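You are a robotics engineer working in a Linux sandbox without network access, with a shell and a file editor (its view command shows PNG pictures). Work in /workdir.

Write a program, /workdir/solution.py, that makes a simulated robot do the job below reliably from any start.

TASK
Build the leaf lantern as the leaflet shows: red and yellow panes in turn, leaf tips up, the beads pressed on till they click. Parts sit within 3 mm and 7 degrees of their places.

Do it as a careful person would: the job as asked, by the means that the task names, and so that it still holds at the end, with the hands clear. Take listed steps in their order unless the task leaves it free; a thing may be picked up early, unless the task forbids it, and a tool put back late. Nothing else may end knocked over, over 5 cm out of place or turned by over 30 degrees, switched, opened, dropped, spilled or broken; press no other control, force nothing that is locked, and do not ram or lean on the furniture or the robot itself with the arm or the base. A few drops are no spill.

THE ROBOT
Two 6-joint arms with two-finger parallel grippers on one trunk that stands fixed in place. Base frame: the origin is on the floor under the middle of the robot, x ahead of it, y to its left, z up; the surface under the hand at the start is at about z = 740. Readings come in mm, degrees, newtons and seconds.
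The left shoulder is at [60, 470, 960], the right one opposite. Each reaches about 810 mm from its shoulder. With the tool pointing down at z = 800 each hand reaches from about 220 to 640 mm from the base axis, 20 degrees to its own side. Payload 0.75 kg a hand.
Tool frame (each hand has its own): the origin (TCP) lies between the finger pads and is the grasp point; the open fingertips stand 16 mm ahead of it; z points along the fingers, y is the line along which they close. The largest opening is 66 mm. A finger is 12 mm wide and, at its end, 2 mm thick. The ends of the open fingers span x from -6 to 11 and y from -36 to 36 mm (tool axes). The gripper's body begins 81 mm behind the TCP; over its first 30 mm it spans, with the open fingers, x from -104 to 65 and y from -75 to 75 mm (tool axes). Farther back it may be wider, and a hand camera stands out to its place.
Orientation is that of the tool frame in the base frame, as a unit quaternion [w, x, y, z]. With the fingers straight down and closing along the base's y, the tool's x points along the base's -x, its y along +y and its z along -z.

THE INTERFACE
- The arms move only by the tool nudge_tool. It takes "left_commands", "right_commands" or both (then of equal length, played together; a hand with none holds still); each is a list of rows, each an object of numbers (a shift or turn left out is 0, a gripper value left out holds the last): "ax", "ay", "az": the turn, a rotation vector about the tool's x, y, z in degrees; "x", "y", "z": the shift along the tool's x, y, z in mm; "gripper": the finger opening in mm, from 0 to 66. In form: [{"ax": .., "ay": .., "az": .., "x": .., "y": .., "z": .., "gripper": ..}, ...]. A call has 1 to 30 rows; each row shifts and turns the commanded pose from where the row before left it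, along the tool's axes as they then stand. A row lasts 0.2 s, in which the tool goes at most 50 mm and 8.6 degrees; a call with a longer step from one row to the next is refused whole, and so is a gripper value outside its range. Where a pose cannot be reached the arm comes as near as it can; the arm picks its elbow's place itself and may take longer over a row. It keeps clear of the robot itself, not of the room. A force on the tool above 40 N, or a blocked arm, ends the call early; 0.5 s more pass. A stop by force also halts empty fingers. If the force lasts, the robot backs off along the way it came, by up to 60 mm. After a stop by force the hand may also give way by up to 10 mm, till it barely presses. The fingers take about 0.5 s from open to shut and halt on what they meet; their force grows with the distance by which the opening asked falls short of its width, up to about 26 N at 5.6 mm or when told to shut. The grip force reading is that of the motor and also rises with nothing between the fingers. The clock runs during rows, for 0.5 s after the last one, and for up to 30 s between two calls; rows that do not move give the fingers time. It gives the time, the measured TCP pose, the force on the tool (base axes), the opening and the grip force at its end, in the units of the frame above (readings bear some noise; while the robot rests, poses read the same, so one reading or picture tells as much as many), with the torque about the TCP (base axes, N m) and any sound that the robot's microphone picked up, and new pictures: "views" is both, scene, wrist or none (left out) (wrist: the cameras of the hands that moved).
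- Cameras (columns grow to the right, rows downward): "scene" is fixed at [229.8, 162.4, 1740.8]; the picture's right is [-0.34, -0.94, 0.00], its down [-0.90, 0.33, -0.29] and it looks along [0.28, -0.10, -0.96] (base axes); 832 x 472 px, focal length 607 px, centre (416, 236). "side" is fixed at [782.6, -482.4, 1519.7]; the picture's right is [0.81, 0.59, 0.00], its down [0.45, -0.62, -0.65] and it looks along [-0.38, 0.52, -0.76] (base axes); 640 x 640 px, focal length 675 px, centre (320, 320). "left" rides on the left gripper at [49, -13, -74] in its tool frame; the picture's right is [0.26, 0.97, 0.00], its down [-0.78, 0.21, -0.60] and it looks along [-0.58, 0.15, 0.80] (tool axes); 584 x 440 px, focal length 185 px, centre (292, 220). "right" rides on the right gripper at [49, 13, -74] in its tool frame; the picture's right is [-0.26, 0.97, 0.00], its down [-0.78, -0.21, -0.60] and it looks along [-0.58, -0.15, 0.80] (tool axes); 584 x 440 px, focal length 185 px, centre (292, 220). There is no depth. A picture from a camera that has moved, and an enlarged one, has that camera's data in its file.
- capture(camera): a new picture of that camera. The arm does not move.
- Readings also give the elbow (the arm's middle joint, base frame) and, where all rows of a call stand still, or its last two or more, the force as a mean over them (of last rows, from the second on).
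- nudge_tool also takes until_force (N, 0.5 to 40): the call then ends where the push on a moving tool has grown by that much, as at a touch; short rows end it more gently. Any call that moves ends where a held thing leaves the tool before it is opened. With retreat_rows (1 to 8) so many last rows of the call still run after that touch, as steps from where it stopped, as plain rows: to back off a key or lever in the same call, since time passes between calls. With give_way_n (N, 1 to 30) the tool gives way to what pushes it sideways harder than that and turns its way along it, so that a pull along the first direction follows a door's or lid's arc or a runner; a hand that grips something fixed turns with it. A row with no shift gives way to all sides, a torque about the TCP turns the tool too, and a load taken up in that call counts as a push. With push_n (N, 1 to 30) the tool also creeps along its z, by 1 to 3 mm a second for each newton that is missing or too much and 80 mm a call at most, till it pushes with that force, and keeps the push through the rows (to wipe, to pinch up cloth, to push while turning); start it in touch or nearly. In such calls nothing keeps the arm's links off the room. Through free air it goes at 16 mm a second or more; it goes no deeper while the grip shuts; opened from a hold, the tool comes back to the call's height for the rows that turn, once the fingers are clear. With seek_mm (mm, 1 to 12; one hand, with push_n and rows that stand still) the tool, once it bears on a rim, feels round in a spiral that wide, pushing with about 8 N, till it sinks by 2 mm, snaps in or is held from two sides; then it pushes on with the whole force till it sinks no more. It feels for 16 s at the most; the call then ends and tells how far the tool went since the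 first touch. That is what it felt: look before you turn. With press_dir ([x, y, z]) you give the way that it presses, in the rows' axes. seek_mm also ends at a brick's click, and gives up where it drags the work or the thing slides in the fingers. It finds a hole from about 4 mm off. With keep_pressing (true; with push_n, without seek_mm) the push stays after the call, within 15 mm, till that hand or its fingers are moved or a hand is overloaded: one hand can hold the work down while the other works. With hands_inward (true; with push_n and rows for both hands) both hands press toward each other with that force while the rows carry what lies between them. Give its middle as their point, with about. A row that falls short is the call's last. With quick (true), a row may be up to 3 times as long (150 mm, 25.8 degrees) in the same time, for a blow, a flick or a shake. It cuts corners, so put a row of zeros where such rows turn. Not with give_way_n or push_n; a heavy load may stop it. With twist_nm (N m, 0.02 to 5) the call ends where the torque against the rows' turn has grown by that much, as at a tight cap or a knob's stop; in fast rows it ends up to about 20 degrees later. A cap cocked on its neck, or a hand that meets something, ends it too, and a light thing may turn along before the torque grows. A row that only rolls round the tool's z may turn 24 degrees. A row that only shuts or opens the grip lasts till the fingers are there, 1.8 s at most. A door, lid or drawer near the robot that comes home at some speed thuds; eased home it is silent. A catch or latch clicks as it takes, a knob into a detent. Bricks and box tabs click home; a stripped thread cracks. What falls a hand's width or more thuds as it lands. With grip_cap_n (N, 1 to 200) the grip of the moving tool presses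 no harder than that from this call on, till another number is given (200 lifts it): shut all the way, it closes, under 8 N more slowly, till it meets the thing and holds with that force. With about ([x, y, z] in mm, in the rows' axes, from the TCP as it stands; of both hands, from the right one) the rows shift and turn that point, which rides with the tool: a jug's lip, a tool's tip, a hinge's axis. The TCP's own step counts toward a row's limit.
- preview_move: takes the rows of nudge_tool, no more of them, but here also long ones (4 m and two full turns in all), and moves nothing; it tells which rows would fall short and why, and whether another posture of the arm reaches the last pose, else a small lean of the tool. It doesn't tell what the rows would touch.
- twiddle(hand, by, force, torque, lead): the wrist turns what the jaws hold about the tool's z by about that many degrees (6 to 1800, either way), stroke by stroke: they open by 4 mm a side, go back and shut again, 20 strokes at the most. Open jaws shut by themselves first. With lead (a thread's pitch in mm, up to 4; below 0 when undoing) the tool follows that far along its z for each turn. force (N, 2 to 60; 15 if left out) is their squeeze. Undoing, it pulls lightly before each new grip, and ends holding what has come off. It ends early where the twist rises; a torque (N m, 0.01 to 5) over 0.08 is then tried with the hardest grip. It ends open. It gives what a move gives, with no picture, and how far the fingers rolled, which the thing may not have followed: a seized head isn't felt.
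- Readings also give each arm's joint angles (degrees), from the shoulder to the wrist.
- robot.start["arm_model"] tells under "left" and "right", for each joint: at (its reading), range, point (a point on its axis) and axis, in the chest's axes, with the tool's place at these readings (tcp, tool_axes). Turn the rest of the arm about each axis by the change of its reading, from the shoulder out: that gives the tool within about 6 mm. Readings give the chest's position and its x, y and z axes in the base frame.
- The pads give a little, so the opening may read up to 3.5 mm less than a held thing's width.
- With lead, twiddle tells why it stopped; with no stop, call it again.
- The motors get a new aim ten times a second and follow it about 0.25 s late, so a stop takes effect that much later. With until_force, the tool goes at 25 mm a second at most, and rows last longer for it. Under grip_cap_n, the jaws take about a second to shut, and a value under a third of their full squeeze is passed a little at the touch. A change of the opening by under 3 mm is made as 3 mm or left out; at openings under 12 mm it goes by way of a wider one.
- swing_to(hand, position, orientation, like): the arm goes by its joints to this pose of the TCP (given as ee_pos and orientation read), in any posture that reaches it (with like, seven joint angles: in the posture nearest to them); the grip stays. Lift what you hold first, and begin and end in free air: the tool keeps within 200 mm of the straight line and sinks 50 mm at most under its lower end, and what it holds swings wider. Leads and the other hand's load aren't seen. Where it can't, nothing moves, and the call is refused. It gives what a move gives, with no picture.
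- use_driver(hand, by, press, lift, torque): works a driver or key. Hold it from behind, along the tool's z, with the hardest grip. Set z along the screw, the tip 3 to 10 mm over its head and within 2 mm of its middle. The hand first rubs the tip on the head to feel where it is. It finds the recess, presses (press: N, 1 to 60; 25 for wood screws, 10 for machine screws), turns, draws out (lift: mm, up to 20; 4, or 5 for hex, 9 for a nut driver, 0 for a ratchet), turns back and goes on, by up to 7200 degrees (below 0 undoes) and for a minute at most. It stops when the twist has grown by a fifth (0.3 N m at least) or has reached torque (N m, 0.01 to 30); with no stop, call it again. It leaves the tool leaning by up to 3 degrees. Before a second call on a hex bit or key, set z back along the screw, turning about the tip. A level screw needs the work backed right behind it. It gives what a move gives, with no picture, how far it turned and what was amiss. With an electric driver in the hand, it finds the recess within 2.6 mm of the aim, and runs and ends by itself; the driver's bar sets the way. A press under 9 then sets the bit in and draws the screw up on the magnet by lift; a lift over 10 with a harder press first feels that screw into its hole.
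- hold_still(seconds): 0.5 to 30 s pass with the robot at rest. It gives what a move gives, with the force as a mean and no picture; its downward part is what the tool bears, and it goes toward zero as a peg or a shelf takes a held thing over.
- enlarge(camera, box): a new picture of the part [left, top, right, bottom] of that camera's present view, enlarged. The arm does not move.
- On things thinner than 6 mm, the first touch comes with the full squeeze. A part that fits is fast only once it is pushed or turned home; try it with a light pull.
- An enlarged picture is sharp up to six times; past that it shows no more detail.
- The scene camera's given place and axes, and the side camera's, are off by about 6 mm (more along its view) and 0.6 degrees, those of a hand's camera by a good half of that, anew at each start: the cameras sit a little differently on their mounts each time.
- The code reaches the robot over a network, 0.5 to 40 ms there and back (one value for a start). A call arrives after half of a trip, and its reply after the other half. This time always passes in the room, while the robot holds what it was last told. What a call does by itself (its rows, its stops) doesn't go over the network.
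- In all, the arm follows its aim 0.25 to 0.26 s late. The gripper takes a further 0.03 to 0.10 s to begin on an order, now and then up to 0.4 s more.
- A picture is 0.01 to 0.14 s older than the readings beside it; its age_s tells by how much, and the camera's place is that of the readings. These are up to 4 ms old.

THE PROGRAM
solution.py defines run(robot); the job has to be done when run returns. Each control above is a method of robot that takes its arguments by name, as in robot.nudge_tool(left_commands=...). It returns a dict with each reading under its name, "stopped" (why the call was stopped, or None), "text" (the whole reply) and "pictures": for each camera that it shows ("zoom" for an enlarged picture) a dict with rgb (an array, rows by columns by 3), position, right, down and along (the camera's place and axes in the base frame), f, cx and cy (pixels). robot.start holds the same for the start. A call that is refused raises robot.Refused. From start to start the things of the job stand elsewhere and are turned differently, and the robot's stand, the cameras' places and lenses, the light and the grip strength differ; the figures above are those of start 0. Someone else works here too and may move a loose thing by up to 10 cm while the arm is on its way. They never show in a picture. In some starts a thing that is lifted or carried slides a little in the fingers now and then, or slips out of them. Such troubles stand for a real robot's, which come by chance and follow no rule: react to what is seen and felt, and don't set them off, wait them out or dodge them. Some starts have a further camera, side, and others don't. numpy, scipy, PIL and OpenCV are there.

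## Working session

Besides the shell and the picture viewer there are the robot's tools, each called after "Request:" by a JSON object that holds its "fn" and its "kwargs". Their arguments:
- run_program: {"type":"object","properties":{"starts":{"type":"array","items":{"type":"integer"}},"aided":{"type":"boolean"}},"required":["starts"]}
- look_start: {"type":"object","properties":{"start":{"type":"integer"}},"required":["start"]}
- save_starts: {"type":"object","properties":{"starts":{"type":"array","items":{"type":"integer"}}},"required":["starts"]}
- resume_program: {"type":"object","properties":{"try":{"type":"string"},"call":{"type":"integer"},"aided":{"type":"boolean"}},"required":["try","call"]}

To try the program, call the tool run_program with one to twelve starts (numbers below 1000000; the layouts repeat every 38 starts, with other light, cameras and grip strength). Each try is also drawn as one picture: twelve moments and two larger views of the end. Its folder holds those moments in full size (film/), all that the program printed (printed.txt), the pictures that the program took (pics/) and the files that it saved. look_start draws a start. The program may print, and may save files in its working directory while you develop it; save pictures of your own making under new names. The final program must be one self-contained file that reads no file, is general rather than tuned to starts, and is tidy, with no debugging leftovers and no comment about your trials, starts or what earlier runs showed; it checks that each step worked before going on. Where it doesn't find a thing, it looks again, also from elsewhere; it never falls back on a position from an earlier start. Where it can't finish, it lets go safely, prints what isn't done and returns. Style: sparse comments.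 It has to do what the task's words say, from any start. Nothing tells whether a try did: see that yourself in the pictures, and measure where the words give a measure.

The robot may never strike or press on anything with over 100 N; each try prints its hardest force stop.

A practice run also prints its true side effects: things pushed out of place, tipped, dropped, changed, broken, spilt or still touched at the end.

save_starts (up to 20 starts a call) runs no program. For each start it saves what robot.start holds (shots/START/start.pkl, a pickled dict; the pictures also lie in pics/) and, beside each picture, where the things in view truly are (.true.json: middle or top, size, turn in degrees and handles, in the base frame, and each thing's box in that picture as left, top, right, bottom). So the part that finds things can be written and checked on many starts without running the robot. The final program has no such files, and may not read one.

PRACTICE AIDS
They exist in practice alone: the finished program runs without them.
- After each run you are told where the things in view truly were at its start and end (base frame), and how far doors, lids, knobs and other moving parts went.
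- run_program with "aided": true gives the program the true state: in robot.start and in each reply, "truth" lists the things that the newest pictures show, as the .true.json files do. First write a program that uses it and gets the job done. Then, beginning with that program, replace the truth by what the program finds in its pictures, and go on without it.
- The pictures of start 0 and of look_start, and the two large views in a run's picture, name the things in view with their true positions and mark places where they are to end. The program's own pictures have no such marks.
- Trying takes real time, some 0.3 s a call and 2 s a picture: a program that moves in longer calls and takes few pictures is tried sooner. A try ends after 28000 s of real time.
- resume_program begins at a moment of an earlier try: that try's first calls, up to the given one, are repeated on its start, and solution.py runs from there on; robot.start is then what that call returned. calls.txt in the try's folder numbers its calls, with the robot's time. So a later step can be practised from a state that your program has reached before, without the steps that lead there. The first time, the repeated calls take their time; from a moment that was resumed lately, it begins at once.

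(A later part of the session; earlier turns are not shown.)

```bash
cd /workdir; ls; wc -l src/*.py lib.py solution.py; cat solution.py; cat lib.py
```

```text
__pycache__
dev.py
lib.py
mont.py
pics
plot.py
runs
shots
show.py
solution.py
src
start0
sub.py
summ.py
t1.py
t2.py
t3.py
t4.py
t5.py
t6.py
t7.py
t_fit.py
t_fr.py
t_g2.py
t_g3.py
t_g4.py
t_grid.py
t_hand.py
t_rect.py
   92 src/a_geom.py
  201 src/b_view.py
  416 src/c_arm.py
  213 src/d_shapes.py
  138 src/e_sight.py
  103 src/f_bench.py
  196 src/g_plan.py
   73 src/h_moves.py
  302 src/i_job.py
  108 lib.py
   12 solution.py
 1854 total
import sys; sys.path.insert(0,'/workdir')
from lib import *
import traceback
def run(robot):
    robot=Counted(robot); job=Job(robot)
    try:
        job.survey(); checkpoint(robot,job,'survey')
        for kind in (LIGHT,POST,PANE,ROOF):
            todo=list(range(len(SLOTS[kind])))
            while todo:
                k=job.hardest(kind,todo); todo.remove(k); job.fill(kind,k); checkpoint(robot,job,'%s %d'%(kind.name,k))
    except Exception: P(traceback.format_exc())
import glob as _g, pickle, time, sys
for _f in sorted(_g.glob('/workdir/src/[a-y]_*.py')): exec(compile(open(_f).read(),_f,'exec'))
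np.set_printoptions(precision=2, suppress=True, linewidth=190)
import json
from PIL import Image
def loadpic(path):
    d=json.load(open(path[:-4]+'.json')); d['rgb']=np.array(Image.open(path).convert('RGB')); return d

import os
TIMES={}
class Counted:
    """dev wrapper: counts calls, keeps last truth"""
    def __init__(s,robot,n=0):
        s._r=robot; s.n=n; s.start=robot.start; s.Refused=robot.Refused; s.truth={}
    def __getattr__(s,k):
        f=getattr(s._r,k)
        def g(**kw):
            s.n+=1
            t=time.time(); r=f(**kw); x=TIMES.setdefault(k[:3],[0,0]); x[0]+=1; x[1]+=time.time()-t
            if isinstance(r,dict) and r.get('truth'): s.last_truth=r['truth']
            return r
        return g
_out=None
def P(*a):
    global _out
    if _out is None: _out=open('log.txt','w')
    print(*a,file=_out,flush=True)
DEG=np.r_[1,1,1,RAD,RAD,RAD]
import io
class _Pk(pickle.Pickler):
    def persistent_id(s,o):
        if isinstance(o,Counted): return 'robot'
        if isinstance(o,Kind): return 'K'+o.name
        if isinstance(o,Hand): return 'H'+('left' if o.body[-1].middle[1]<0 else 'right')
    def reducer_override(s,o):
        if isinstance(o,type) and o.__name__ in globals() and globals()[o.__name__] is o: return _cls,(o.__name__,)
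        return NotImplemented
def _cls(n): return globals()[n]
_n=[0]
def SHOW(name,views,things,blockers):
    v=views[-1]; _n[0]+=1; os.makedirs('show',exist_ok=True); fn='show/%03d_%s_%s'%(_n[0],name,things[-1].kind.name[:4])
    cv2.imwrite(fn+'.jpg',overlay(v,things,blockers)[...,::-1],[1,92]); print('    #%d'%_n[0],file=_out)
    if KEEP: pickle.dump(([dict(rgb=cv2.imencode('.png',w.rgb)[1],**{k:x for k,x in w.__dict__.items() if k not in('rgb','smooth')}) for w in views],[(t.kind.name,t.T) for t in things],[(s.points,T) for s,T in blockers]),open(fn+'.pkl','wb'))
KEEP=True
MOVES=[]
def loadshow(fn):
    V,TH,BL=pickle.load(open(fn,'rb')); out=[]
    for d in V:
        v=View.__new__(View); v.__dict__.update(d); v.rgb=cv2.imdecode(d['rgb'],1); v.smooth=cv2.GaussianBlur(v.rgb,(0,0),0.7); out.append(v)
    K={k.name:k for k in (BASE,POST,ROOF,LIGHT,PANE,BEAD)}
    return out,[Thing(K[n],T) for n,T in TH],[(Solid(p),T) for p,T in BL]
def ODD(r):
    o=[l for l in r['text'].split('\n') if l.strip() and not l.startswith(('t:','left_','right_','chest','left joints','right joints','truth'))]
    if o or r['stopped']: P('  !!',r['stopped'],' | '.join(o)[:300])
def checkpoint(robot,state,name=''):
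    with open('ck_%04d.pkl'%robot.n,'wb') as f: _Pk(f).dump(state)
    pickle.dump(MOVES,open('moves.pkl','wb')); P('checkpoint',robot.n,name,'cpu',round(time.process_time()),{k:(v[0],round(v[1]/v[0],2)) for k,v in TIMES.items()})
def restore(robot,path):
    class U(pickle.Unpickler):
        def persistent_load(s,pid): return robot if pid=='robot' else _H[pid[1:]] if pid[0]=='H' else {k.name:k for k in (BASE,POST,ROOF,LIGHT,PANE,BEAD,RACK,STAND)}[pid[1:]]
    return U(open(path,'rb')).load()
def box(c,s): return np.array(list(itertools.product(*[(c[i]-s[i],c[i]+s[i]) for i in range(3)])))
def aim(a,eye,target,prefer=None):
    """dev: tool pose whose camera at eye looks roughly at target"""
    best=None
    z0=unit(np.array(target,float)-eye)
    for dx in (0,-15,15,-30,30):
      for roll in range(0,360,10):
        x=unit(np.cross(z0,EZ) if abs(z0[2])<0.95 else np.cross(z0,EX)); C=frame(np.c_[x,np.cross(z0,x),z0],eye)@turn(EZ,roll)@turn(EX,dx)
        T=C@inv(a.cal.lens()); q=a.reachable(T)
        if q is None: continue
        low=apply(T,np.r_[box((0,0,-40),(15,45,56)),box((-20,0,-110),(85,75,30))])[:,2].min()
        c=abs(dx)*0.02+abs(q[3])+abs(q[5])*0.5+max(0,30-low)*0.2+(prefer(T) if prefer else 0)
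        if best is None or c<best[0]: best=c,T,low
    return best[1]
def loadviews(run):
    out=[]
    for d in pickle.load(open(run+'/views.pkl','rb')):
        v=View.__new__(View); v.__dict__.update(d); out.append(v)
        if not hasattr(v,'smooth'):
            v.smooth=cv2.GaussianBlur(v.rgb,(0,0),0.7); v.balance(np.array([0,0,4.6])); v.mask(_H[v.side].seen_solids(v.tool,v.width))
    return out
def rectify(v,T,xr,yr,S,grid=None,gamma=1.0):
    """dev: picture of the plane z=0 of frame T; x to the right, y up"""
    a,b=np.meshgrid(np.arange(xr[0],xr[1],1/S),np.arange(yr[1],yr[0],-1/S))
    px=v.project(apply(T,np.stack([a,b,0*a],-1))).astype(np.float32)
    im=cv2.remap((255*(v.rgb/255.)**gamma).astype(np.uint8),px[...,0],px[...,1],cv2.INTER_CUBIC)
    if grid:
        o=im.copy()
        for k in np.arange(math.ceil(xr[0]/grid)*grid,xr[1],grid):
            u=int(round((k-xr[0])*S)); cv2.line(o,(u,0),(u,9999),(0,255,255) if k else (255,0,0),1); cv2.putText(im,'%g'%k,(u,12),0,0.38,(255,0,255)); cv2.putText(o,'%g'%k,(u,12),0,0.38,(255,0,255))
        for k in np.arange(math.ceil(yr[0]/grid)*grid,yr[1],grid):
            u=int(round((yr[1]-k)*S)); cv2.line(o,(0,u),(9999,u),(0,255,255) if k else (255,0,0),1); cv2.putText(im,'%g'%k,(0,u),0,0.38,(255,0,255)); cv2.putText(o,'%g'%k,(0,u),0,0.38,(255,0,255))
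        im=cv2.addWeighted(im,0.55,o,0.45,0)
    return im
def side_of(v,T):
    """dev: frame whose xy plane holds T's z axis (as y) and faces the camera"""
    eye=apply(inv(T),v.T[:3,3]); n=unit(np.array([eye[0],eye[1],0])); return T@frame(np.c_[np.cross(EZ,n),EZ,n])
def odd(a): return [l for l in a.heard.split('\n') if not l.startswith(('t:','left_','right_','chest','left joints','right joints')) and 'chest axes' not in l]
_H={k:Hand(k) for k in ('left','right')}
def overlay(v,things,blockers=(),S=1,crop=None):
    """dev: outline points drawn on the picture"""
    im=cv2.resize(v.rgb,None,fx=S,fy=S,interpolation=cv2.INTER_CUBIC)
    at,n,c=outline(v,things,list(blockers)); px=(v.project(at)+0.5)*S-0.5
    for p in px: cv2.circle(im,tuple((p*16).astype(int).tolist()),12,(0,255,255),-1,cv2.LINE_AA,4)
    if crop is not None and len(px):
        lo=np.maximum(px.min(0)-crop,0).astype(int); hi=(px.max(0)+crop).astype(int); im=im[lo[1]:hi[1],lo[0]:hi[0]]
    return np.ascontiguousarray(im)
```

```bash
cd /workdir; cat src/a_geom.py src/b_view.py src/c_arm.py
```

```text
import collections
import copy
import functools
import heapq
import itertools
import math

import cv2
import numpy as np
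from scipy import ndimage
from scipy.linalg import block_diag
from scipy.spatial import ConvexHull, cKDTree
from scipy.spatial.transform import Rotation

cv2.setNumThreads(1)
RAD = math.pi / 180
EX, EY, EZ = np.eye(3)


# ---------------------------------------------------------------- geometry

def unit(v):
    v = np.asarray(v, float)
    return v / np.linalg.norm(v, axis=-1, keepdims=True)


def rot(vec):
    return cv2.Rodrigues(np.asarray(vec, float).reshape(3, 1))[0]


def rotvec(R):
    return Rotation.from_matrix(R[:3, :3]).as_rotvec()


def frame(R=None, p=(0, 0, 0)):
    T = np.eye(4)
    if R is not None:
        T[:3, :3] = R
    T[:3, 3] = p
    return T


def shift(x=0.0, y=0.0, z=0.0):
    return frame(None, (x, y, z))


def turn(axis, degrees):
    return frame(rot(np.asarray(axis, float) * degrees * RAD))


def raised(T, dz):
    return shift(z=dz) @ T


def inv(T):
    R = T[:3, :3].T
    return frame(R, -R @ T[:3, 3])


def apply(T, pts):
    return np.asarray(pts, float) @ T[:3, :3].T + T[:3, 3]


def nudged(T, d):
    """T shifted by d[:3] and turned by d[3:] about its own origin, in outer axes."""
    return frame(rot(d[3:]) @ T[:3, :3], T[:3, 3] + d[:3])


def gap(A, B):
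    """The d for which nudged(A, d) is B."""
    return np.r_[B[:3, 3] - A[:3, 3], rotvec(B[:3, :3] @ A[:3, :3].T)]


def heading(T):
    return math.degrees(math.atan2(T[1, 0], T[0, 0]))


def lean(T):
    return math.degrees(math.acos(min(1.0, max(-1.0, T[2, 2]))))


def wrap(a, period=360.0):
    return (a + period / 2) % period - period / 2


def upright(p, yaw=0.0):
    return shift(*p) @ turn(EZ, yaw)


def ring(radius, z=0.0, n=6, phase=0.0):
    a = (phase + np.arange(n) * 360.0 / n) * RAD
    return np.c_[radius * np.cos(a), radius * np.sin(a), np.full(n, float(z))]


# ---------------------------------------------------------------- pictures

def soft(x, low, high):
    return np.clip((x - low) / (high - low), 0, 1)


def tones(rgb):
    """Logarithms of red over green, green over blue, and brightness."""
    r, g, b = np.moveaxis(rgb.astype(np.float32) + 4, -1, 0)
    return np.stack([np.log(r / g), np.log(g / b), np.log((r + g + b) / 3)], -1)


TINTS = {
    "green": lambda r, y, v: soft(r, -.08, -.2) * soft(y, -.08, .02),
    "wood": lambda r, y, v: soft(v, .1, .45) * soft(r, -.18, -.05) * soft(r, .42, .28) * soft(y, .9, .6),
    "white": lambda r, y, v: soft(v, .2, .55) * soft(r, -.2, -.1) * soft(y + r, .24, .12),
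    "brown": lambda r, y, v: soft(v, .3, -.1) * soft(r, .03, .16) * soft(r, .9, .65) * soft(y, 1, .7),
    "black": lambda r, y, v: soft(v, -.3, -.8) * soft(r, .4, .2),
    "any": lambda r, y, v: 0 * v + 0.6,
    "dark": lambda r, y, v: soft(v, -.2, -.8),
    "orange": lambda r, y, v: soft(v, -.85, -.5) * soft(r, .22, .36) * soft(y, .17, .32) * soft(y, 1.7, 1.3),
    "red": lambda r, y, v: soft(r, .45, .7) * soft(y - r, -.1, -.3) * soft(v, -1.3, -.9),
    "yellow": lambda r, y, v: soft(y - r, .5, .9) * soft(v, -.9, -.5),
}


def is_green(rgb):
    r, g, b = cv2.split(cv2.GaussianBlur(rgb, (0, 0), 1.2).astype(np.float32) + 2)
    return (g > 1.16 * r) & (g > 0.98 * b) & (g < 1.6 * b) & (g > 22)


class View:
    """A picture with its camera's pose T (x right, y down, z along the view)."""

    def __init__(self, pic):
        self.rgb = np.asarray(pic["rgb"])
        self.smooth = cv2.GaussianBlur(self.rgb, (0, 0), 0.7)
        self.f, self.c = float(pic["f"]), np.array([pic["cx"], pic["cy"]], float) - 0.5
        u, _, vt = np.linalg.svd(np.c_[pic["right"], pic["down"], pic["along"]])
        self.T = self.told = frame(u @ vt, pic["position"])
        self.size = np.array(self.rgb.shape[1::-1])
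        self.tone, self.free = np.array([0, 0, 4.6]), None

    def balance(self, tone):
        """Take the colour cast and the exposure from the mat, if enough of it shows."""
        mat = self.smooth[::3, ::3][is_green(self.rgb)[::3, ::3]]
        self.tone = tone if len(mat) < 800 else (np.median(tones(mat), 0) - (-0.4, 0.13, 0)) * (0.6, 0.6, 1)

    def mask(self, solids):
        """Note which parts of the picture these bodies leave free."""
        px = np.stack(np.meshgrid(np.arange(2, self.size[0], 4), np.arange(2, self.size[1], 4)), -1)
        far, hidden = apply(self.T, 900 * self.rays(px.reshape(-1, 2))), False
        for solid, T in solids:
            hidden = hidden | solid.hides(apply(inv(T), self.T[:3, 3]), apply(inv(T), far), 1.2)
        self.free = ~hidden.reshape(px.shape[:2])

    def local(self, pts):
        return (np.asarray(pts, float) - self.T[:3, 3]) @ self.T[:3, :3]

    def project(self, pts):
        p = self.local(pts)
        return self.f * p[..., :2] / np.maximum(p[..., 2:], 1e-3) + self.c

    def rays(self, px):
        px = np.asarray(px, float)
        return np.concatenate([(px - self.c) / self.f, np.ones(px.shape[:-1] + (1,))], -1)

    def shows(self, px):
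        at = np.clip(px, 3, self.size - 5)
        cell = (at // 4).astype(int)
        return (at == px).all(-1) & self.free[cell[..., 1], cell[..., 0]]

    def colours(self, px):
        px = np.clip(px, 0, self.size - 1).astype(np.float32)
        return cv2.remap(self.smooth, px[..., 0], px[..., 1], cv2.INTER_LINEAR)

    def tint(self, name, rgb):
        return TINTS[name](*np.moveaxis(tones(rgb) - self.tone.astype(np.float32), -1, 0))


def grid_ridges(view):
    """Points on the mat's printed lines: their places, directions and contrasts."""
    mask = cv2.erode(is_green(view.rgb).astype(np.uint8), np.ones((5, 5), np.uint8))
    g = np.log(view.rgb.astype(np.float32).sum(2) + 12)
    g = cv2.GaussianBlur(g, (0, 0), 1.0)
    d1, d2, mid = np.array([-0.5, 0, 0.5]), np.array([1.0, -2, 1]), np.array([0.0, 1, 0])
    gx, gy, xx, yy, xy = (cv2.sepFilter2D(g, -1, a, b) for a, b in
                          ((d1, mid), (mid, d1), (d2, mid), (mid, d2), (d1, d1)))
    root = np.sqrt((xx - yy) ** 2 / 4 + xy ** 2)
    strong, weak = root - (xx + yy) / 2, root + (xx + yy) / 2
    v, u = np.nonzero((mask > 0) & (strong > 0.012) & (np.abs(weak) < 0.35 * strong))
    a = 0.5 * np.arctan2(2 * xy[v, u], (xx - yy)[v, u]) + math.pi / 2
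    n = np.c_[np.cos(a), np.sin(a)]
    t = (gx[v, u] * n[:, 0] + gy[v, u] * n[:, 1]) / strong[v, u]
    keep = np.abs(t) < 0.55
    return (np.c_[u, v] + t[:, None] * n)[keep], a[keep] + math.pi / 2, strong[v, u][keep]


def line_planes(view, px, angle):
    """Normals of the planes through the camera and lines of the picture."""
    return unit(np.cross(view.rays(px), np.c_[np.cos(angle), np.sin(angle), np.zeros(len(px))]))


def grid_turn(view, px, angle, R):
    """The camera's orientation from long straight runs of the grid's lines."""
    some = slice(None, None, 1 + len(px) // 500)
    at, along = px[some].copy(), angle[some].copy()
    near = cKDTree(px).query(at, min(len(px), 300))[1]
    for length, width in ((5, 1.2), (9, 0.9), (15, 0.7), (25, 0.6), (40, 0.5)):
        cos, sin = np.cos(along)[:, None], np.sin(along)[:, None]
        dx, dy = np.moveaxis(px[near] - at[:, None], -1, 0)
        s, t = dx * cos + dy * sin, dy * cos - dx * sin
        w = (np.abs(s) < length) * np.exp(-0.5 * (t / width) ** 2) * (np.abs(np.sin(angle[near] - along[:, None])) < 0.3)
        count = w.sum(1) + 1e-6
        s0, t0 = (w * s).sum(1) / count, (w * t).sum(1) / count
        spread = (w * (s - s0[:, None]) ** 2).sum(1) + 1
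        slope = (w * (s - s0[:, None]) * t).sum(1) / spread
        at += (t0 - slope * s0)[:, None] * np.c_[-sin, cos]
        along += np.arctan(slope)
    planes = line_planes(view, at, along)
    for scale in (0.15, 0.1, 0.06, 0.04, 0.02, 0.015, 0.01, 0.01):
        n = planes @ R.T
        axis = (np.abs(n[:, 0]) > np.abs(n[:, 1])).astype(int)
        e, J = n[np.arange(len(n)), axis], np.cross(n, np.eye(3)[axis])
        w = spread * (count > 12) / (1 + (e / scale) ** 2) ** 2
        R = rot(np.linalg.solve((J.T * w) @ J + np.eye(3), -(J.T * w) @ e)) @ R
    return R


def fit_grid(view, rays, strength, axis, R, p, centre, stages):
    """Fit the camera to the nearest grid lines, first round centre and then ever wider."""
    rows, R0 = np.arange(len(rays)), R
    for reach, scale in stages:
        d = rays @ R.T
        hit = d * (-p[2] / d[:, 2:])
        at = (hit + p)[rows, axis]
        e = wrap(at, 10)
        grad = np.eye(3)[axis] - np.outer(d[rows, axis] / d[:, 2], EZ)
        J = np.c_[grad, np.cross(hit, grad)]
        coarse = np.linalg.norm(grad, axis=1) * (hit @ R[:, 2]) / view.f
        w = np.minimum(strength, 0.06) / 0.06 * (coarse < 2.0) / coarse ** 2
        w *= np.exp(-0.5 * np.sum(((hit + p)[:, :2] - centre) ** 2, 1) / reach ** 2)
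        w /= (1 + (e / (scale * np.maximum(coarse, 0.8))) ** 2) ** 2
        hold = np.r_[1e-3, 1e-3, 1e-3, [3 / RAD ** 2] * 3]
        H = (J.T * w) @ J + np.diag(hold)
        step = np.linalg.solve(H, -(J.T * w) @ e - hold * np.r_[0, 0, 0, rotvec(R @ R0.T)])
        p, R = p + step[:3], rot(step[3:]) @ R
    sharp = coarse < 2.0
    fits = sharp & (np.abs(e) < 0.6 * np.maximum(coarse, 0.7))
    share = min(fits[axis == k].sum() / (sharp[axis == k].sum() + 15) for k in (0, 1))
    return share, frame(R, p), np.linalg.inv(H), fits, at, coarse


def grid_pose(view, guess, lost):
    """The camera's pose over the mat (the plane z = 0, bold lines at multiples of 50) and its covariance."""
    px, angle, strength = grid_ridges(view)
    if len(px) < 300:
        return None
    R, p = guess[:3, :3], guess[:3, 3]
    if lost:
        R = grid_turn(view, px, angle, R)
    rays, n = view.rays(px), np.abs(line_planes(view, px, angle) @ R.T)
    down = -(unit(rays) @ R.T)[:, 2]
    coarse = p[2] / np.maximum(down, 1e-3) ** 1.5 / view.f / np.linalg.norm(rays, axis=1) ** 1.5
    keep = (down > 0.2) & (coarse < 2.4) & (n[:, :2].min(1) < 0.2)
    rays, strength, coarse, axis = rays[keep], strength[keep], coarse[keep], (n[keep, 0] < n[keep, 1]).astype(int)
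    if min((axis == 0).sum(), (axis == 1).sum()) < 100:
        return None

    # Seeds: patches of the mat, and the heights at which their lines fall in step with a 10 mm pitch.
    d = rays @ R.T
    spot = -d[:, :2] / d[:, 2:]
    slope = spot[np.arange(len(spot)), axis]
    heights = p[2] + (np.arange(-30, 30.1, 0.5) if lost else np.arange(-2, 2.1, 0.5))
    some = slice(None, None, 1 + len(spot) // 1500)
    waves = np.exp(2j * math.pi / 10 * np.outer(heights, slope[some]))
    seeds = []
    for centre in spot[np.argsort(coarse)[:len(spot) * 2 // 3:len(spot) // 18]]:
        near = np.exp(-0.5 * np.sum((spot[some] - centre) ** 2, 1) * (p[2] / (35 if lost else 80)) ** 2)
        sums = np.stack([waves @ (near * (axis[some] == k)) for k in (0, 1)], 1)
        best = np.argmax(np.abs(sums).prod(1))
        at = p[:2] + wrap(-np.angle(sums[best]) * 10 / (2 * math.pi) - p[:2], 10)
        seeds.append((np.abs(sums[best]).prod(), np.r_[at, heights[best]], at + centre * heights[best]))
    stages = [(30, 1.5), (40, 1.2), (55, 1), (75, 1), (100, 1), (150, .8), (300, .6), (900, .4), (900, .4), (900, .3)]
    for _, start, centre in sorted(seeds, key=lambda s: -s[0])[:7:2]:
        share, T, cov, fits, at, coarse = fit_grid(view, rays, strength, axis, R, start, centre, stages[0 if lost else 4:])
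        if share > 0.78:
            break
    else:
        return None
    for k in (0, 1):
        pitch = 10
        if lost:
            m = fits & (axis == k)
            line, level = np.round(at[m] / 10).astype(int) % 5, strength[m] * coarse[m]
            T[k, 3] -= 10 * np.argmax([np.median(level[line == i]) if (line == i).sum() > 8 else 0 for i in range(5)])
            pitch = 50
        T[k, 3] = guess[k, 3] + wrap(T[k, 3] - guess[k, 3], pitch)
    return T, cov


# ---------------------------------------------------------------- arms

JOINTS = [0, 1, 3, 4, 5, 6]
SURFACE = 745.0


class Trouble(Exception):
    """A step that did not work as meant."""


class Lost(Trouble):
    def __init__(self, thing, how):
        super().__init__("the %s %s" % (thing.kind.name, how))
        self.thing = thing


def angle_about(axis, a, b):
    return math.atan2(axis @ np.cross(a, b), a @ b - (a @ axis) * (b @ axis))


class Chain:
    """An arm's kinematics as its motors see it, in the base frame."""

    def __init__(self, model, chest):
        self.axes = unit(np.array(model["axis"])[JOINTS])
        self.points = np.array(model["point"])[JOINTS] + chest
        self.limits = np.array(model["range"])[JOINTS] * RAD
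        u, _, vt = np.linalg.svd(np.array(model["tool_axes"]).T)
        self.home = frame(u @ vt, np.array(model["tcp"]) + chest)
        self.home, self.axes, self.points = self.links(-np.array(model["at"])[JOINTS] * RAD)
        self.shoulder, self.elbow, self.wrist = self.points[[1, 2, 4]]
        self.wrist_in_tool = apply(inv(self.home), self.wrist)

    def links(self, q):
        """The tool's pose, and each joint's axis and point."""
        R, p = np.eye(3), np.zeros(3)
        axes, points = np.empty((6, 3)), np.empty((6, 3))
        for i in range(6):
            axes[i], points[i] = R @ self.axes[i], R @ self.points[i] + p
            R = R @ rot(self.axes[i] * q[i])
            p = points[i] - R @ self.points[i]
        return frame(R, p) @ self.home, axes, points

    def fk(self, q):
        return self.links(q)[0]

    def jacobian(self, q):
        T, axes, points = self.links(q)
        return T, np.r_[np.cross(axes, T[:3, 3] - points).T, axes.T]

    def ik(self, T):
        """Joint angles with the elbow up and the wrist bent down; None out of reach."""
        a = self.axes
        goal = apply(T, self.wrist_in_tool) - self.shoulder
        upper, fore = self.elbow - self.shoulder, self.wrist - self.elbow
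        cos = (goal @ goal - upper @ upper - fore @ fore) / (2 * math.sqrt((upper @ upper) * (fore @ fore)))
        if abs(cos) > 1:
            return None
        q = np.zeros(6)
        q[0] = angle_about(a[0], np.cross(a[1], EZ), goal)
        q[2] = math.acos(cos) - angle_about(a[2], upper, fore)
        q[1] = angle_about(a[1], upper + rot(a[2] * q[2]) @ fore, rot(-a[0] * q[0]) @ goal)
        rest = (rot(a[0] * q[0]) @ rot(a[1] * (q[1] + q[2]))).T @ T[:3, :3] @ self.home[:3, :3].T
        aim = rest @ a[5]
        q[4] = math.acos(np.clip(aim @ a[5], -1, 1))
        q[3] = angle_about(a[3], rot(a[4] * q[4]) @ a[5], aim)
        q[5] = angle_about(a[5], a[4], (rot(a[3] * q[3]) @ rot(a[4] * q[4])).T @ rest @ a[4])
        return q


class Calibration:
    """Kalman filter from motor angles to the true pose over the mat.

    State: joint offsets 0:6, sag 6:12, stand 12:18, camera mount 18:24, link lengths 24:26, and joint
    offsets that hold only near the last picture 26:32.
    """

    LOCAL = 0.09 * RAD

    def __init__(self, chain, mount):
        self.chain, self.mount = chain, mount
        self.x = np.zeros(32)
        self.x[14] = -SURFACE
< truncated lines 379-390 >
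... [0, 0, 0, 0]])
        lever = carried @ np.array(centres) - carried.sum(1)[:, None] * points
        return 0.00981 * (axes[:, 1] * lever[:, 0] - axes[:, 0] * lever[:, 1])

    def offsets(self, q):
        return self.x[:6] + self.x[6:12] * self.load(q) + self.x[26:] * self.nearness(q)

    def stand(self):
        return frame(rot(self.x[15:18]), self.x[12:15])

    def stretch(self, points):
        return unit(points[[2, 4]] - points[[1, 2]])

    def tool(self, q):
        T, _, points = self.chain.links(q + self.offsets(q))
        T[:3, 3] += self.x[24:26] @ self.stretch(points)
        return self.stand() @ T

    def lens(self):
        return nudged(self.mount, self.x[18:24])

    def joints(self, T):
        T = inv(self.stand()) @ T
        true = self.chain.ik(T)
        if true is None:
            return None
        true = self.chain.ik(shift(*-self.x[24:26] @ self.stretch(self.chain.links(true)[2])) @ T)
        if true is None:
            return None
        return true - self.offsets(true - self.offsets(true - self.x[:6]))

    def expect(self, q):
        """The camera's pose at q, its derivative by the state, and its covariance."""
        fade = np.r_[np.ones(26), [self.nearness(q)] * 6]
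        self.x *= fade
        self.P = self.P * np.outer(fade, fade) + np.diag((1 - fade ** 2) * self.LOCAL ** 2)
        self.seen_at = q.copy()
        tool, stand = self.tool(q), self.stand()
        T = tool @ self.lens()
        _, axes, points = self.chain.links(q + self.offsets(q))
        axes, points = axes @ stand[:3, :3].T, apply(stand, points)
        J = np.r_[np.cross(axes, T[:3, 3] - points).T, axes.T]
        H = np.zeros((6, 32))
        H[:, :6], H[:, 6:12], H[:, 26:] = J, J * self.load(q), J
        H[:, 12:18] = np.eye(6)
        H[:3, 15:18] = np.cross(np.eye(3), T[:3, 3] - stand[:3, 3]).T
        H[:3, 18:21] = H[3:, 21:24] = tool[:3, :3]
        H[:3, 24:26] = self.stretch(points).T
        return T, H, H @ self.P @ H.T + np.diag([.15 ** 2] * 3 + [(.05 * RAD) ** 2] * 3)

    def loosen(self, at, shifts, degrees):
        """Allow for the mat having slid, and turned about a point."""
        root = np.zeros((32, 3))
        root[12, 0] = root[13, 1] = shifts
        root[12:18, 2] = np.r_[np.cross(EZ, self.x[12:15] - at), EZ] * degrees * RAD
        self.P = self.P + root @ root.T

    def learn(self, q, seen, cov, gate=60):
        for _ in range(3):
            T, H, S = self.expect(q)
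            e, S = gap(T, seen), S + cov
            if _ == 0:
                before, self.surprise = self.x.copy(), e @ np.linalg.solve(S, e)
                if self.surprise > gate:
                    return False
            K = np.linalg.solve(S, H @ self.P).T
            self.x = before + K @ (e + H @ (self.x - before))
        self.P = self.P - K @ H @ self.P
        self.P = (self.P + self.P.T) / 2
        return True


class Bands:
    """How far a command has to lead each joint to move it one way: a regression on the joint's load."""

    LOADS = np.array([1, 13, 6, 1.5, 1.5, 1])
    SPREAD = np.outer([.08, .3, .15, .08, .12, .08], [1, 1, .7, .7]) * RAD
    NOISE = np.array([.12, .15, .14, .3, .2, .3]) * RAD

    def __init__(self):
        self.x = np.array([[0, 0, .14, 0], [-.15, -.45, .6, .5], [.1, 0, .3, 0],
                           [0, 0, .12, 0], [-.05, 0, .24, 0], [0, 0, .14, 0]]) * RAD
        self.P = np.array([np.diag(s ** 2) for s in self.SPREAD])

    def terms(self, load, way):
        load, way = load / self.LOADS, way * np.ones(6)
        return np.c_[np.ones(6), load, way, way * np.abs(load)]

    def lead(self, load, way):
        return (self.terms(load, way) * self.x).sum(1)

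    def learn(self, load, way, miss, moved):
        for j, h in enumerate(self.terms(load, way)):
            if moved[j]:
                P = self.P[j] + np.diag((self.SPREAD[j] * 0.04) ** 2)
                gain = P @ h / (h @ P @ h + self.NOISE[j] ** 2)
                self.x[j] += gain * np.clip(miss[j], -4 * self.NOISE[j], 4 * self.NOISE[j])
                self.P[j] = P - np.outer(gain, h @ P)


class Arm:
    """One arm. Poses are true poses over the mat; commands allow for each joint's dead band."""

    STIFFNESS = np.array([43, 265, 227, 78, 37, 10.4]) * 1000

    def __init__(self, robot, side):
        self.robot, self.side, self.other = robot, side, None
        self.chain = Chain(robot.start["arm_model"][side], np.array(robot.start["chest position"]))
        self.read(robot.start)
        self.cal = Calibration(self.chain, inv(self.chain.fk(self.q)) @ View(robot.start["pictures"][side]).told)
        self.command = self.q.copy()
        self.bands, self.hand = Bands(), Hand(side)
        self.opening = self.width
        self.locks, self.tone = 0, np.array([0, 0, 4.6])
        self.heard = ""
        self.thing = self.hold = self.grasp = self.held_width = None
        self.parked = False

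    def read(self, reply):
        w, x, y, z = reply[self.side + "_orientation"]
        self.q = np.array(reply[self.side + "_joint angles"])[JOINTS] * RAD
        self.refine(frame(Rotation.from_quat([x, y, z, w]).as_matrix(), reply[self.side + "_ee_pos"]), 0.04, 0.04)
        self.width = reply[self.side + "_gripper_width"]
        self.force = np.array(reply.get(self.side + "_mean force", reply[self.side + "_contact_force"]))

    def refine(self, told, turn_noise, joint_noise):
        T, J = self.chain.jacobian(self.q)
        w = 1 / np.r_[[0.06] * 3, [turn_noise * RAD] * 3]
        A = np.r_[J * w[:, None], np.eye(6) / (joint_noise * RAD)]
        self.q = self.q + np.linalg.lstsq(A, np.r_[gap(T, told) * w, np.zeros(6)], rcond=None)[0]

    def take_in(self, reply):
        self.read(reply)
        self.other.read(reply)
        self.heard += reply["text"]
        ODD(reply)  # dev
        return not reply["stopped"] and "out of reach" not in reply["text"]

    @property
    def pose(self):
        return self.cal.tool(self.q)

    def solids(self):
        wrist, elbow = apply(self.cal.stand(), self.chain.links(self.q)[2][[4, 2]])
        along = unit(elbow - wrist)
        across = unit(np.cross(along, EZ))
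        return self.hand.solids(self.pose, self.width) + [(FOREARM, frame(np.c_[across, np.cross(along, across), along], wrist))]

    def edge(self, q, way):
        return self.bands.lead(self.cal.load(q), way)

    def rest(self):
        """Tell the motors to stay where they are, which also makes their command known."""
        self.command = self.q + self.edge(self.q, 0)
        T = self.chain.fk(self.command)
        x, y, z, w = Rotation.from_matrix(T[:3, :3]).as_quat()
        try:
            self.take_in(self.robot.swing_to(hand=self.side, position=T[:3, 3].tolist(), orientation=[w, x, y, z]))
        except self.robot.Refused:
            self.command = self.q.copy()

    def send(self, commands, pause=0, grip=None, **options):
        """Play joint commands, one a row."""
        T, rows = self.chain.fk(self.command), []
        for self.command in commands:
            d = gap(T, self.chain.fk(self.command))
            n = int(max(np.linalg.norm(d[:3]) / 48, np.linalg.norm(d[3:]) / (8.3 * RAD))) + 1
            for _ in range(n):
                step = np.r_[d[:3] @ T[:3, :3], d[3:] @ T[:3, :3] / RAD] / n
                rows.append(dict(zip(("x", "y", "z", "ax", "ay", "az"), map(float, step))))
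                T = nudged(T, d / n)
        rows += [{} for _ in range(pause)]
        if grip is not None:
            rows[0]["gripper"] = self.opening = float(grip)
        for i in range(0, len(rows), 30):
            if not self.take_in(self.robot.nudge_tool(**{self.side + "_commands": rows[i:i + 30]}, **options)):
                self.rest()
                return False
        return True

    def follow(self, path, free=True, **options):
        """Go through joint angles, leading each joint by its dead band; in free air, learn those bands."""
        commands, anchor, way, run = [], self.q.copy(), np.zeros(6), np.zeros(6)
        for q in path:
            moves = np.abs(q - anchor) > 0.04 * RAD
            run = np.where(moves & (np.sign(q - anchor) != way), 0, run) + moves * np.abs(q - anchor)
            way, anchor = np.where(moves, np.sign(q - anchor), way), np.where(moves, q, anchor)
            commands.append(anchor + self.edge(q, way))
        q0, c0 = self.q.copy(), self.command.copy()  # dev
        done = self.send(commands, **options)
        MOVES.append((self.side, free, len(path), options.get('pause', 0), q0, c0, anchor, way, run, commands[-1], self.q.copy(), self.cal.load(anchor), self.jacobian(self.pose[:3, 3]), self.robot.n))  # dev
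        if done and free:
            self.bands.learn(self.cal.load(anchor), way, anchor - self.q, run > 0.15 * RAD)
        return done

    def reachable(self, T, bend=17, wrist=13):
        q = self.cal.joints(T)
        if q is None or q[2] < bend * RAD or q[4] < wrist * RAD:
            return None
        room = np.minimum(q - self.chain.limits[:, 0], self.chain.limits[:, 1] - q)
        return q if room.min() > bend / 3 * RAD else None

    @staticmethod
    def fractions(rows):
        n = int(rows * 1.25 + 1.5)
        speed = np.minimum(1, np.minimum(np.arange(n) + 1, n - np.arange(n) - 0.5) / max(1, min(3, n / 3)))
        return np.cumsum(speed) / speed.sum()

    def straight(self, A, B, step=25):
        """Joint angles along a straight line; None if it leaves the arm's reach."""
        d = gap(A, B)
        rows = max(np.linalg.norm(d[:3]) / step, np.linalg.norm(d[3:]) / (5 * RAD))
        path = [self.reachable(nudged(A, d * s), 6, 4) for s in np.r_[0, self.fractions(rows)]]
        if all(q is not None for q in path) and np.abs(np.diff(path, axis=0)).max() < 40 * RAD:
            return path[1:]

    def curved(self, a, b):
        """Joint angles evenly from a to b."""
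        along = [self.chain.fk(a + (b - a) * s) for s in np.linspace(0, 1, 6)]
        d = np.array([gap(A, B) for A, B in zip(along, along[1:])])
        rows = max(np.linalg.norm(d[:, :3], axis=1).sum() / 36, np.linalg.norm(d[:, 3:], axis=1).sum() / (7 * RAD),
                   np.abs(b - a).max() / (9 * RAD))
        return [a + (b - a) * s for s in self.fractions(rows)]

    def line(self, T, step=25, **options):
        path = self.straight(self.pose, T, step)
        if path is None:
            raise Trouble("no straight way for the %s arm" % self.side)
        return self.follow(path, **options)

    def jacobian(self, point):
        _, axes, points = self.chain.links(self.q + self.cal.offsets(self.q))
        return np.r_[np.cross(axes, apply(inv(self.cal.stand()), point) - points).T, axes.T]

    def settle(self, T, tip=(0, 0, 0), tol=(0.6, 1.5, 0.8), tries=6):
        """Bring the tool's point tip to where pose T has it; tol is level and upright mm, and degrees."""
        weight = 1 / np.r_[tol[0], tol[0], tol[1], [tol[2] * RAD] * 3]
        at = shift(*tip)
        for n in range(tries + 1):
            now = self.pose @ at
            e = gap(now, T @ at) * weight
            off = max(np.linalg.norm(e[:2]), abs(e[2]), np.linalg.norm(e[3:]))
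            if off < 1 + 0.08 * n or n == tries:
                return off
            J = self.jacobian(now[:3, 3]) * weight[:, None]
            best = None
            for used in map(np.array, itertools.product((False, True), repeat=6)):
                dq, A = np.zeros(6), J[:, used]
                dq[used] = np.linalg.solve(A.T @ A + np.eye(used.sum()) / (3 * RAD) ** 2, A.T @ e)
                cost = np.sum((J @ dq - e) ** 2) + np.sum((A * 0.05 * RAD) ** 2) + 0.01 * used.sum()
                if best is None or cost < best[0]:
                    best = cost, dq
            self.follow([self.q + best[1]], pause=1)

    def press(self, q, point, force, rows=2, **options):
        """From joint angles q, bear on a point with a force through the joints' springs."""
        goal = q + self.edge(q, 0) + self.jacobian(point)[:3].T @ force / self.STIFFNESS
        return self.send([self.command + (goal - self.command) * (i + 1) / rows for i in range(rows)], **options)

    def grip(self, opening, **options):
        self.send([], pause=2, grip=opening, **options)
        return self.width

    def picture(self, pic):
        view = View(pic)
        self.refine(view.told @ inv(self.cal.mount), 0.01, 0.5)
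        view.q, view.T = self.q, self.pose @ self.cal.lens()
        view.mask(self.hand.seen_solids(self.pose, self.width + (1 if self.thing else 0)))
        return view

    def capture(self):
        view = self.picture(self.robot.capture(camera=self.side)["pictures"][self.side])
        view.balance(self.tone)
        view.locked, self.tone = self.true_up(view), view.tone
        view.T = self.pose @ self.cal.lens()
        return view

    def enlarge(self, view, pts, margin=8):
        """An enlarged picture of these points, or None if view doesn't hold them or that gains little."""
        px = view.project(pts[view.local(pts)[:, 2] > 5])
        if not len(px):
            return None
        low = np.maximum(px.min(0) - margin, 0).astype(int)
        high = np.minimum(px.max(0) + margin, view.size - 1).astype(int) + 1
        if (high - low).min() < 12 or ((high - low) / view.size).max() > 0.7:
            return None
        zoom = self.picture(self.robot.enlarge(camera=self.side, box=np.r_[low, high].tolist())["pictures"]["zoom"])
        px = np.stack(np.meshgrid(*np.linspace(10, zoom.size - 10, 30).T), -1)
        same = view.colours(view.project(apply(view.T, zoom.rays(px))))
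        zoom.tone = view.tone + np.median(tones(zoom.colours(px)) - tones(same), (0, 1))
        return zoom

    def true_up(self, view):
        """Learn from the mat's grid in a picture where the arm truly is."""
        self.cal.loosen(self.pose[:3, 3], 0.03, 0.005)
        guess, _, S = self.cal.expect(view.q)
        spread = np.sqrt(np.diag(S))
        sure = spread[:3].max() < 1.5 and spread[3:].max() < 0.6 * RAD
        for lost in (False, True)[not sure:]:
            found = grid_pose(view, guess, lost)
            if found is not None and self.cal.learn(view.q, *found):
                self.locks += 1
                return True
        if found is None or not sure:
            return False
        slid = copy.deepcopy(self.cal)
        slid.loosen(guess[:3, 3], 10, 1.5)
        P('  mat?', gap(guess, found[0]) / DEG, self.cal.surprise)  # dev
        if not slid.learn(view.q, *found, gate=25):
            return False
        self.other.cal.x[12:18] += slid.x[12:18] - self.cal.x[12:18]
        self.other.cal.loosen(guess[:3, 3], 0.5, 0.15)
        P('  MAT SLID', (slid.x[12:18] - self.cal.x[12:18]) / DEG)  # dev
        self.cal = slid
        return True


def pointing(p, yaw=0.0, tilt=0.0):
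    """The tool at p, fingers down, then tilted so that they point toward the heading yaw."""
    return upright(p, yaw) @ frame(np.diag([-1.0, 1, -1])) @ turn(EY, -tilt)
```

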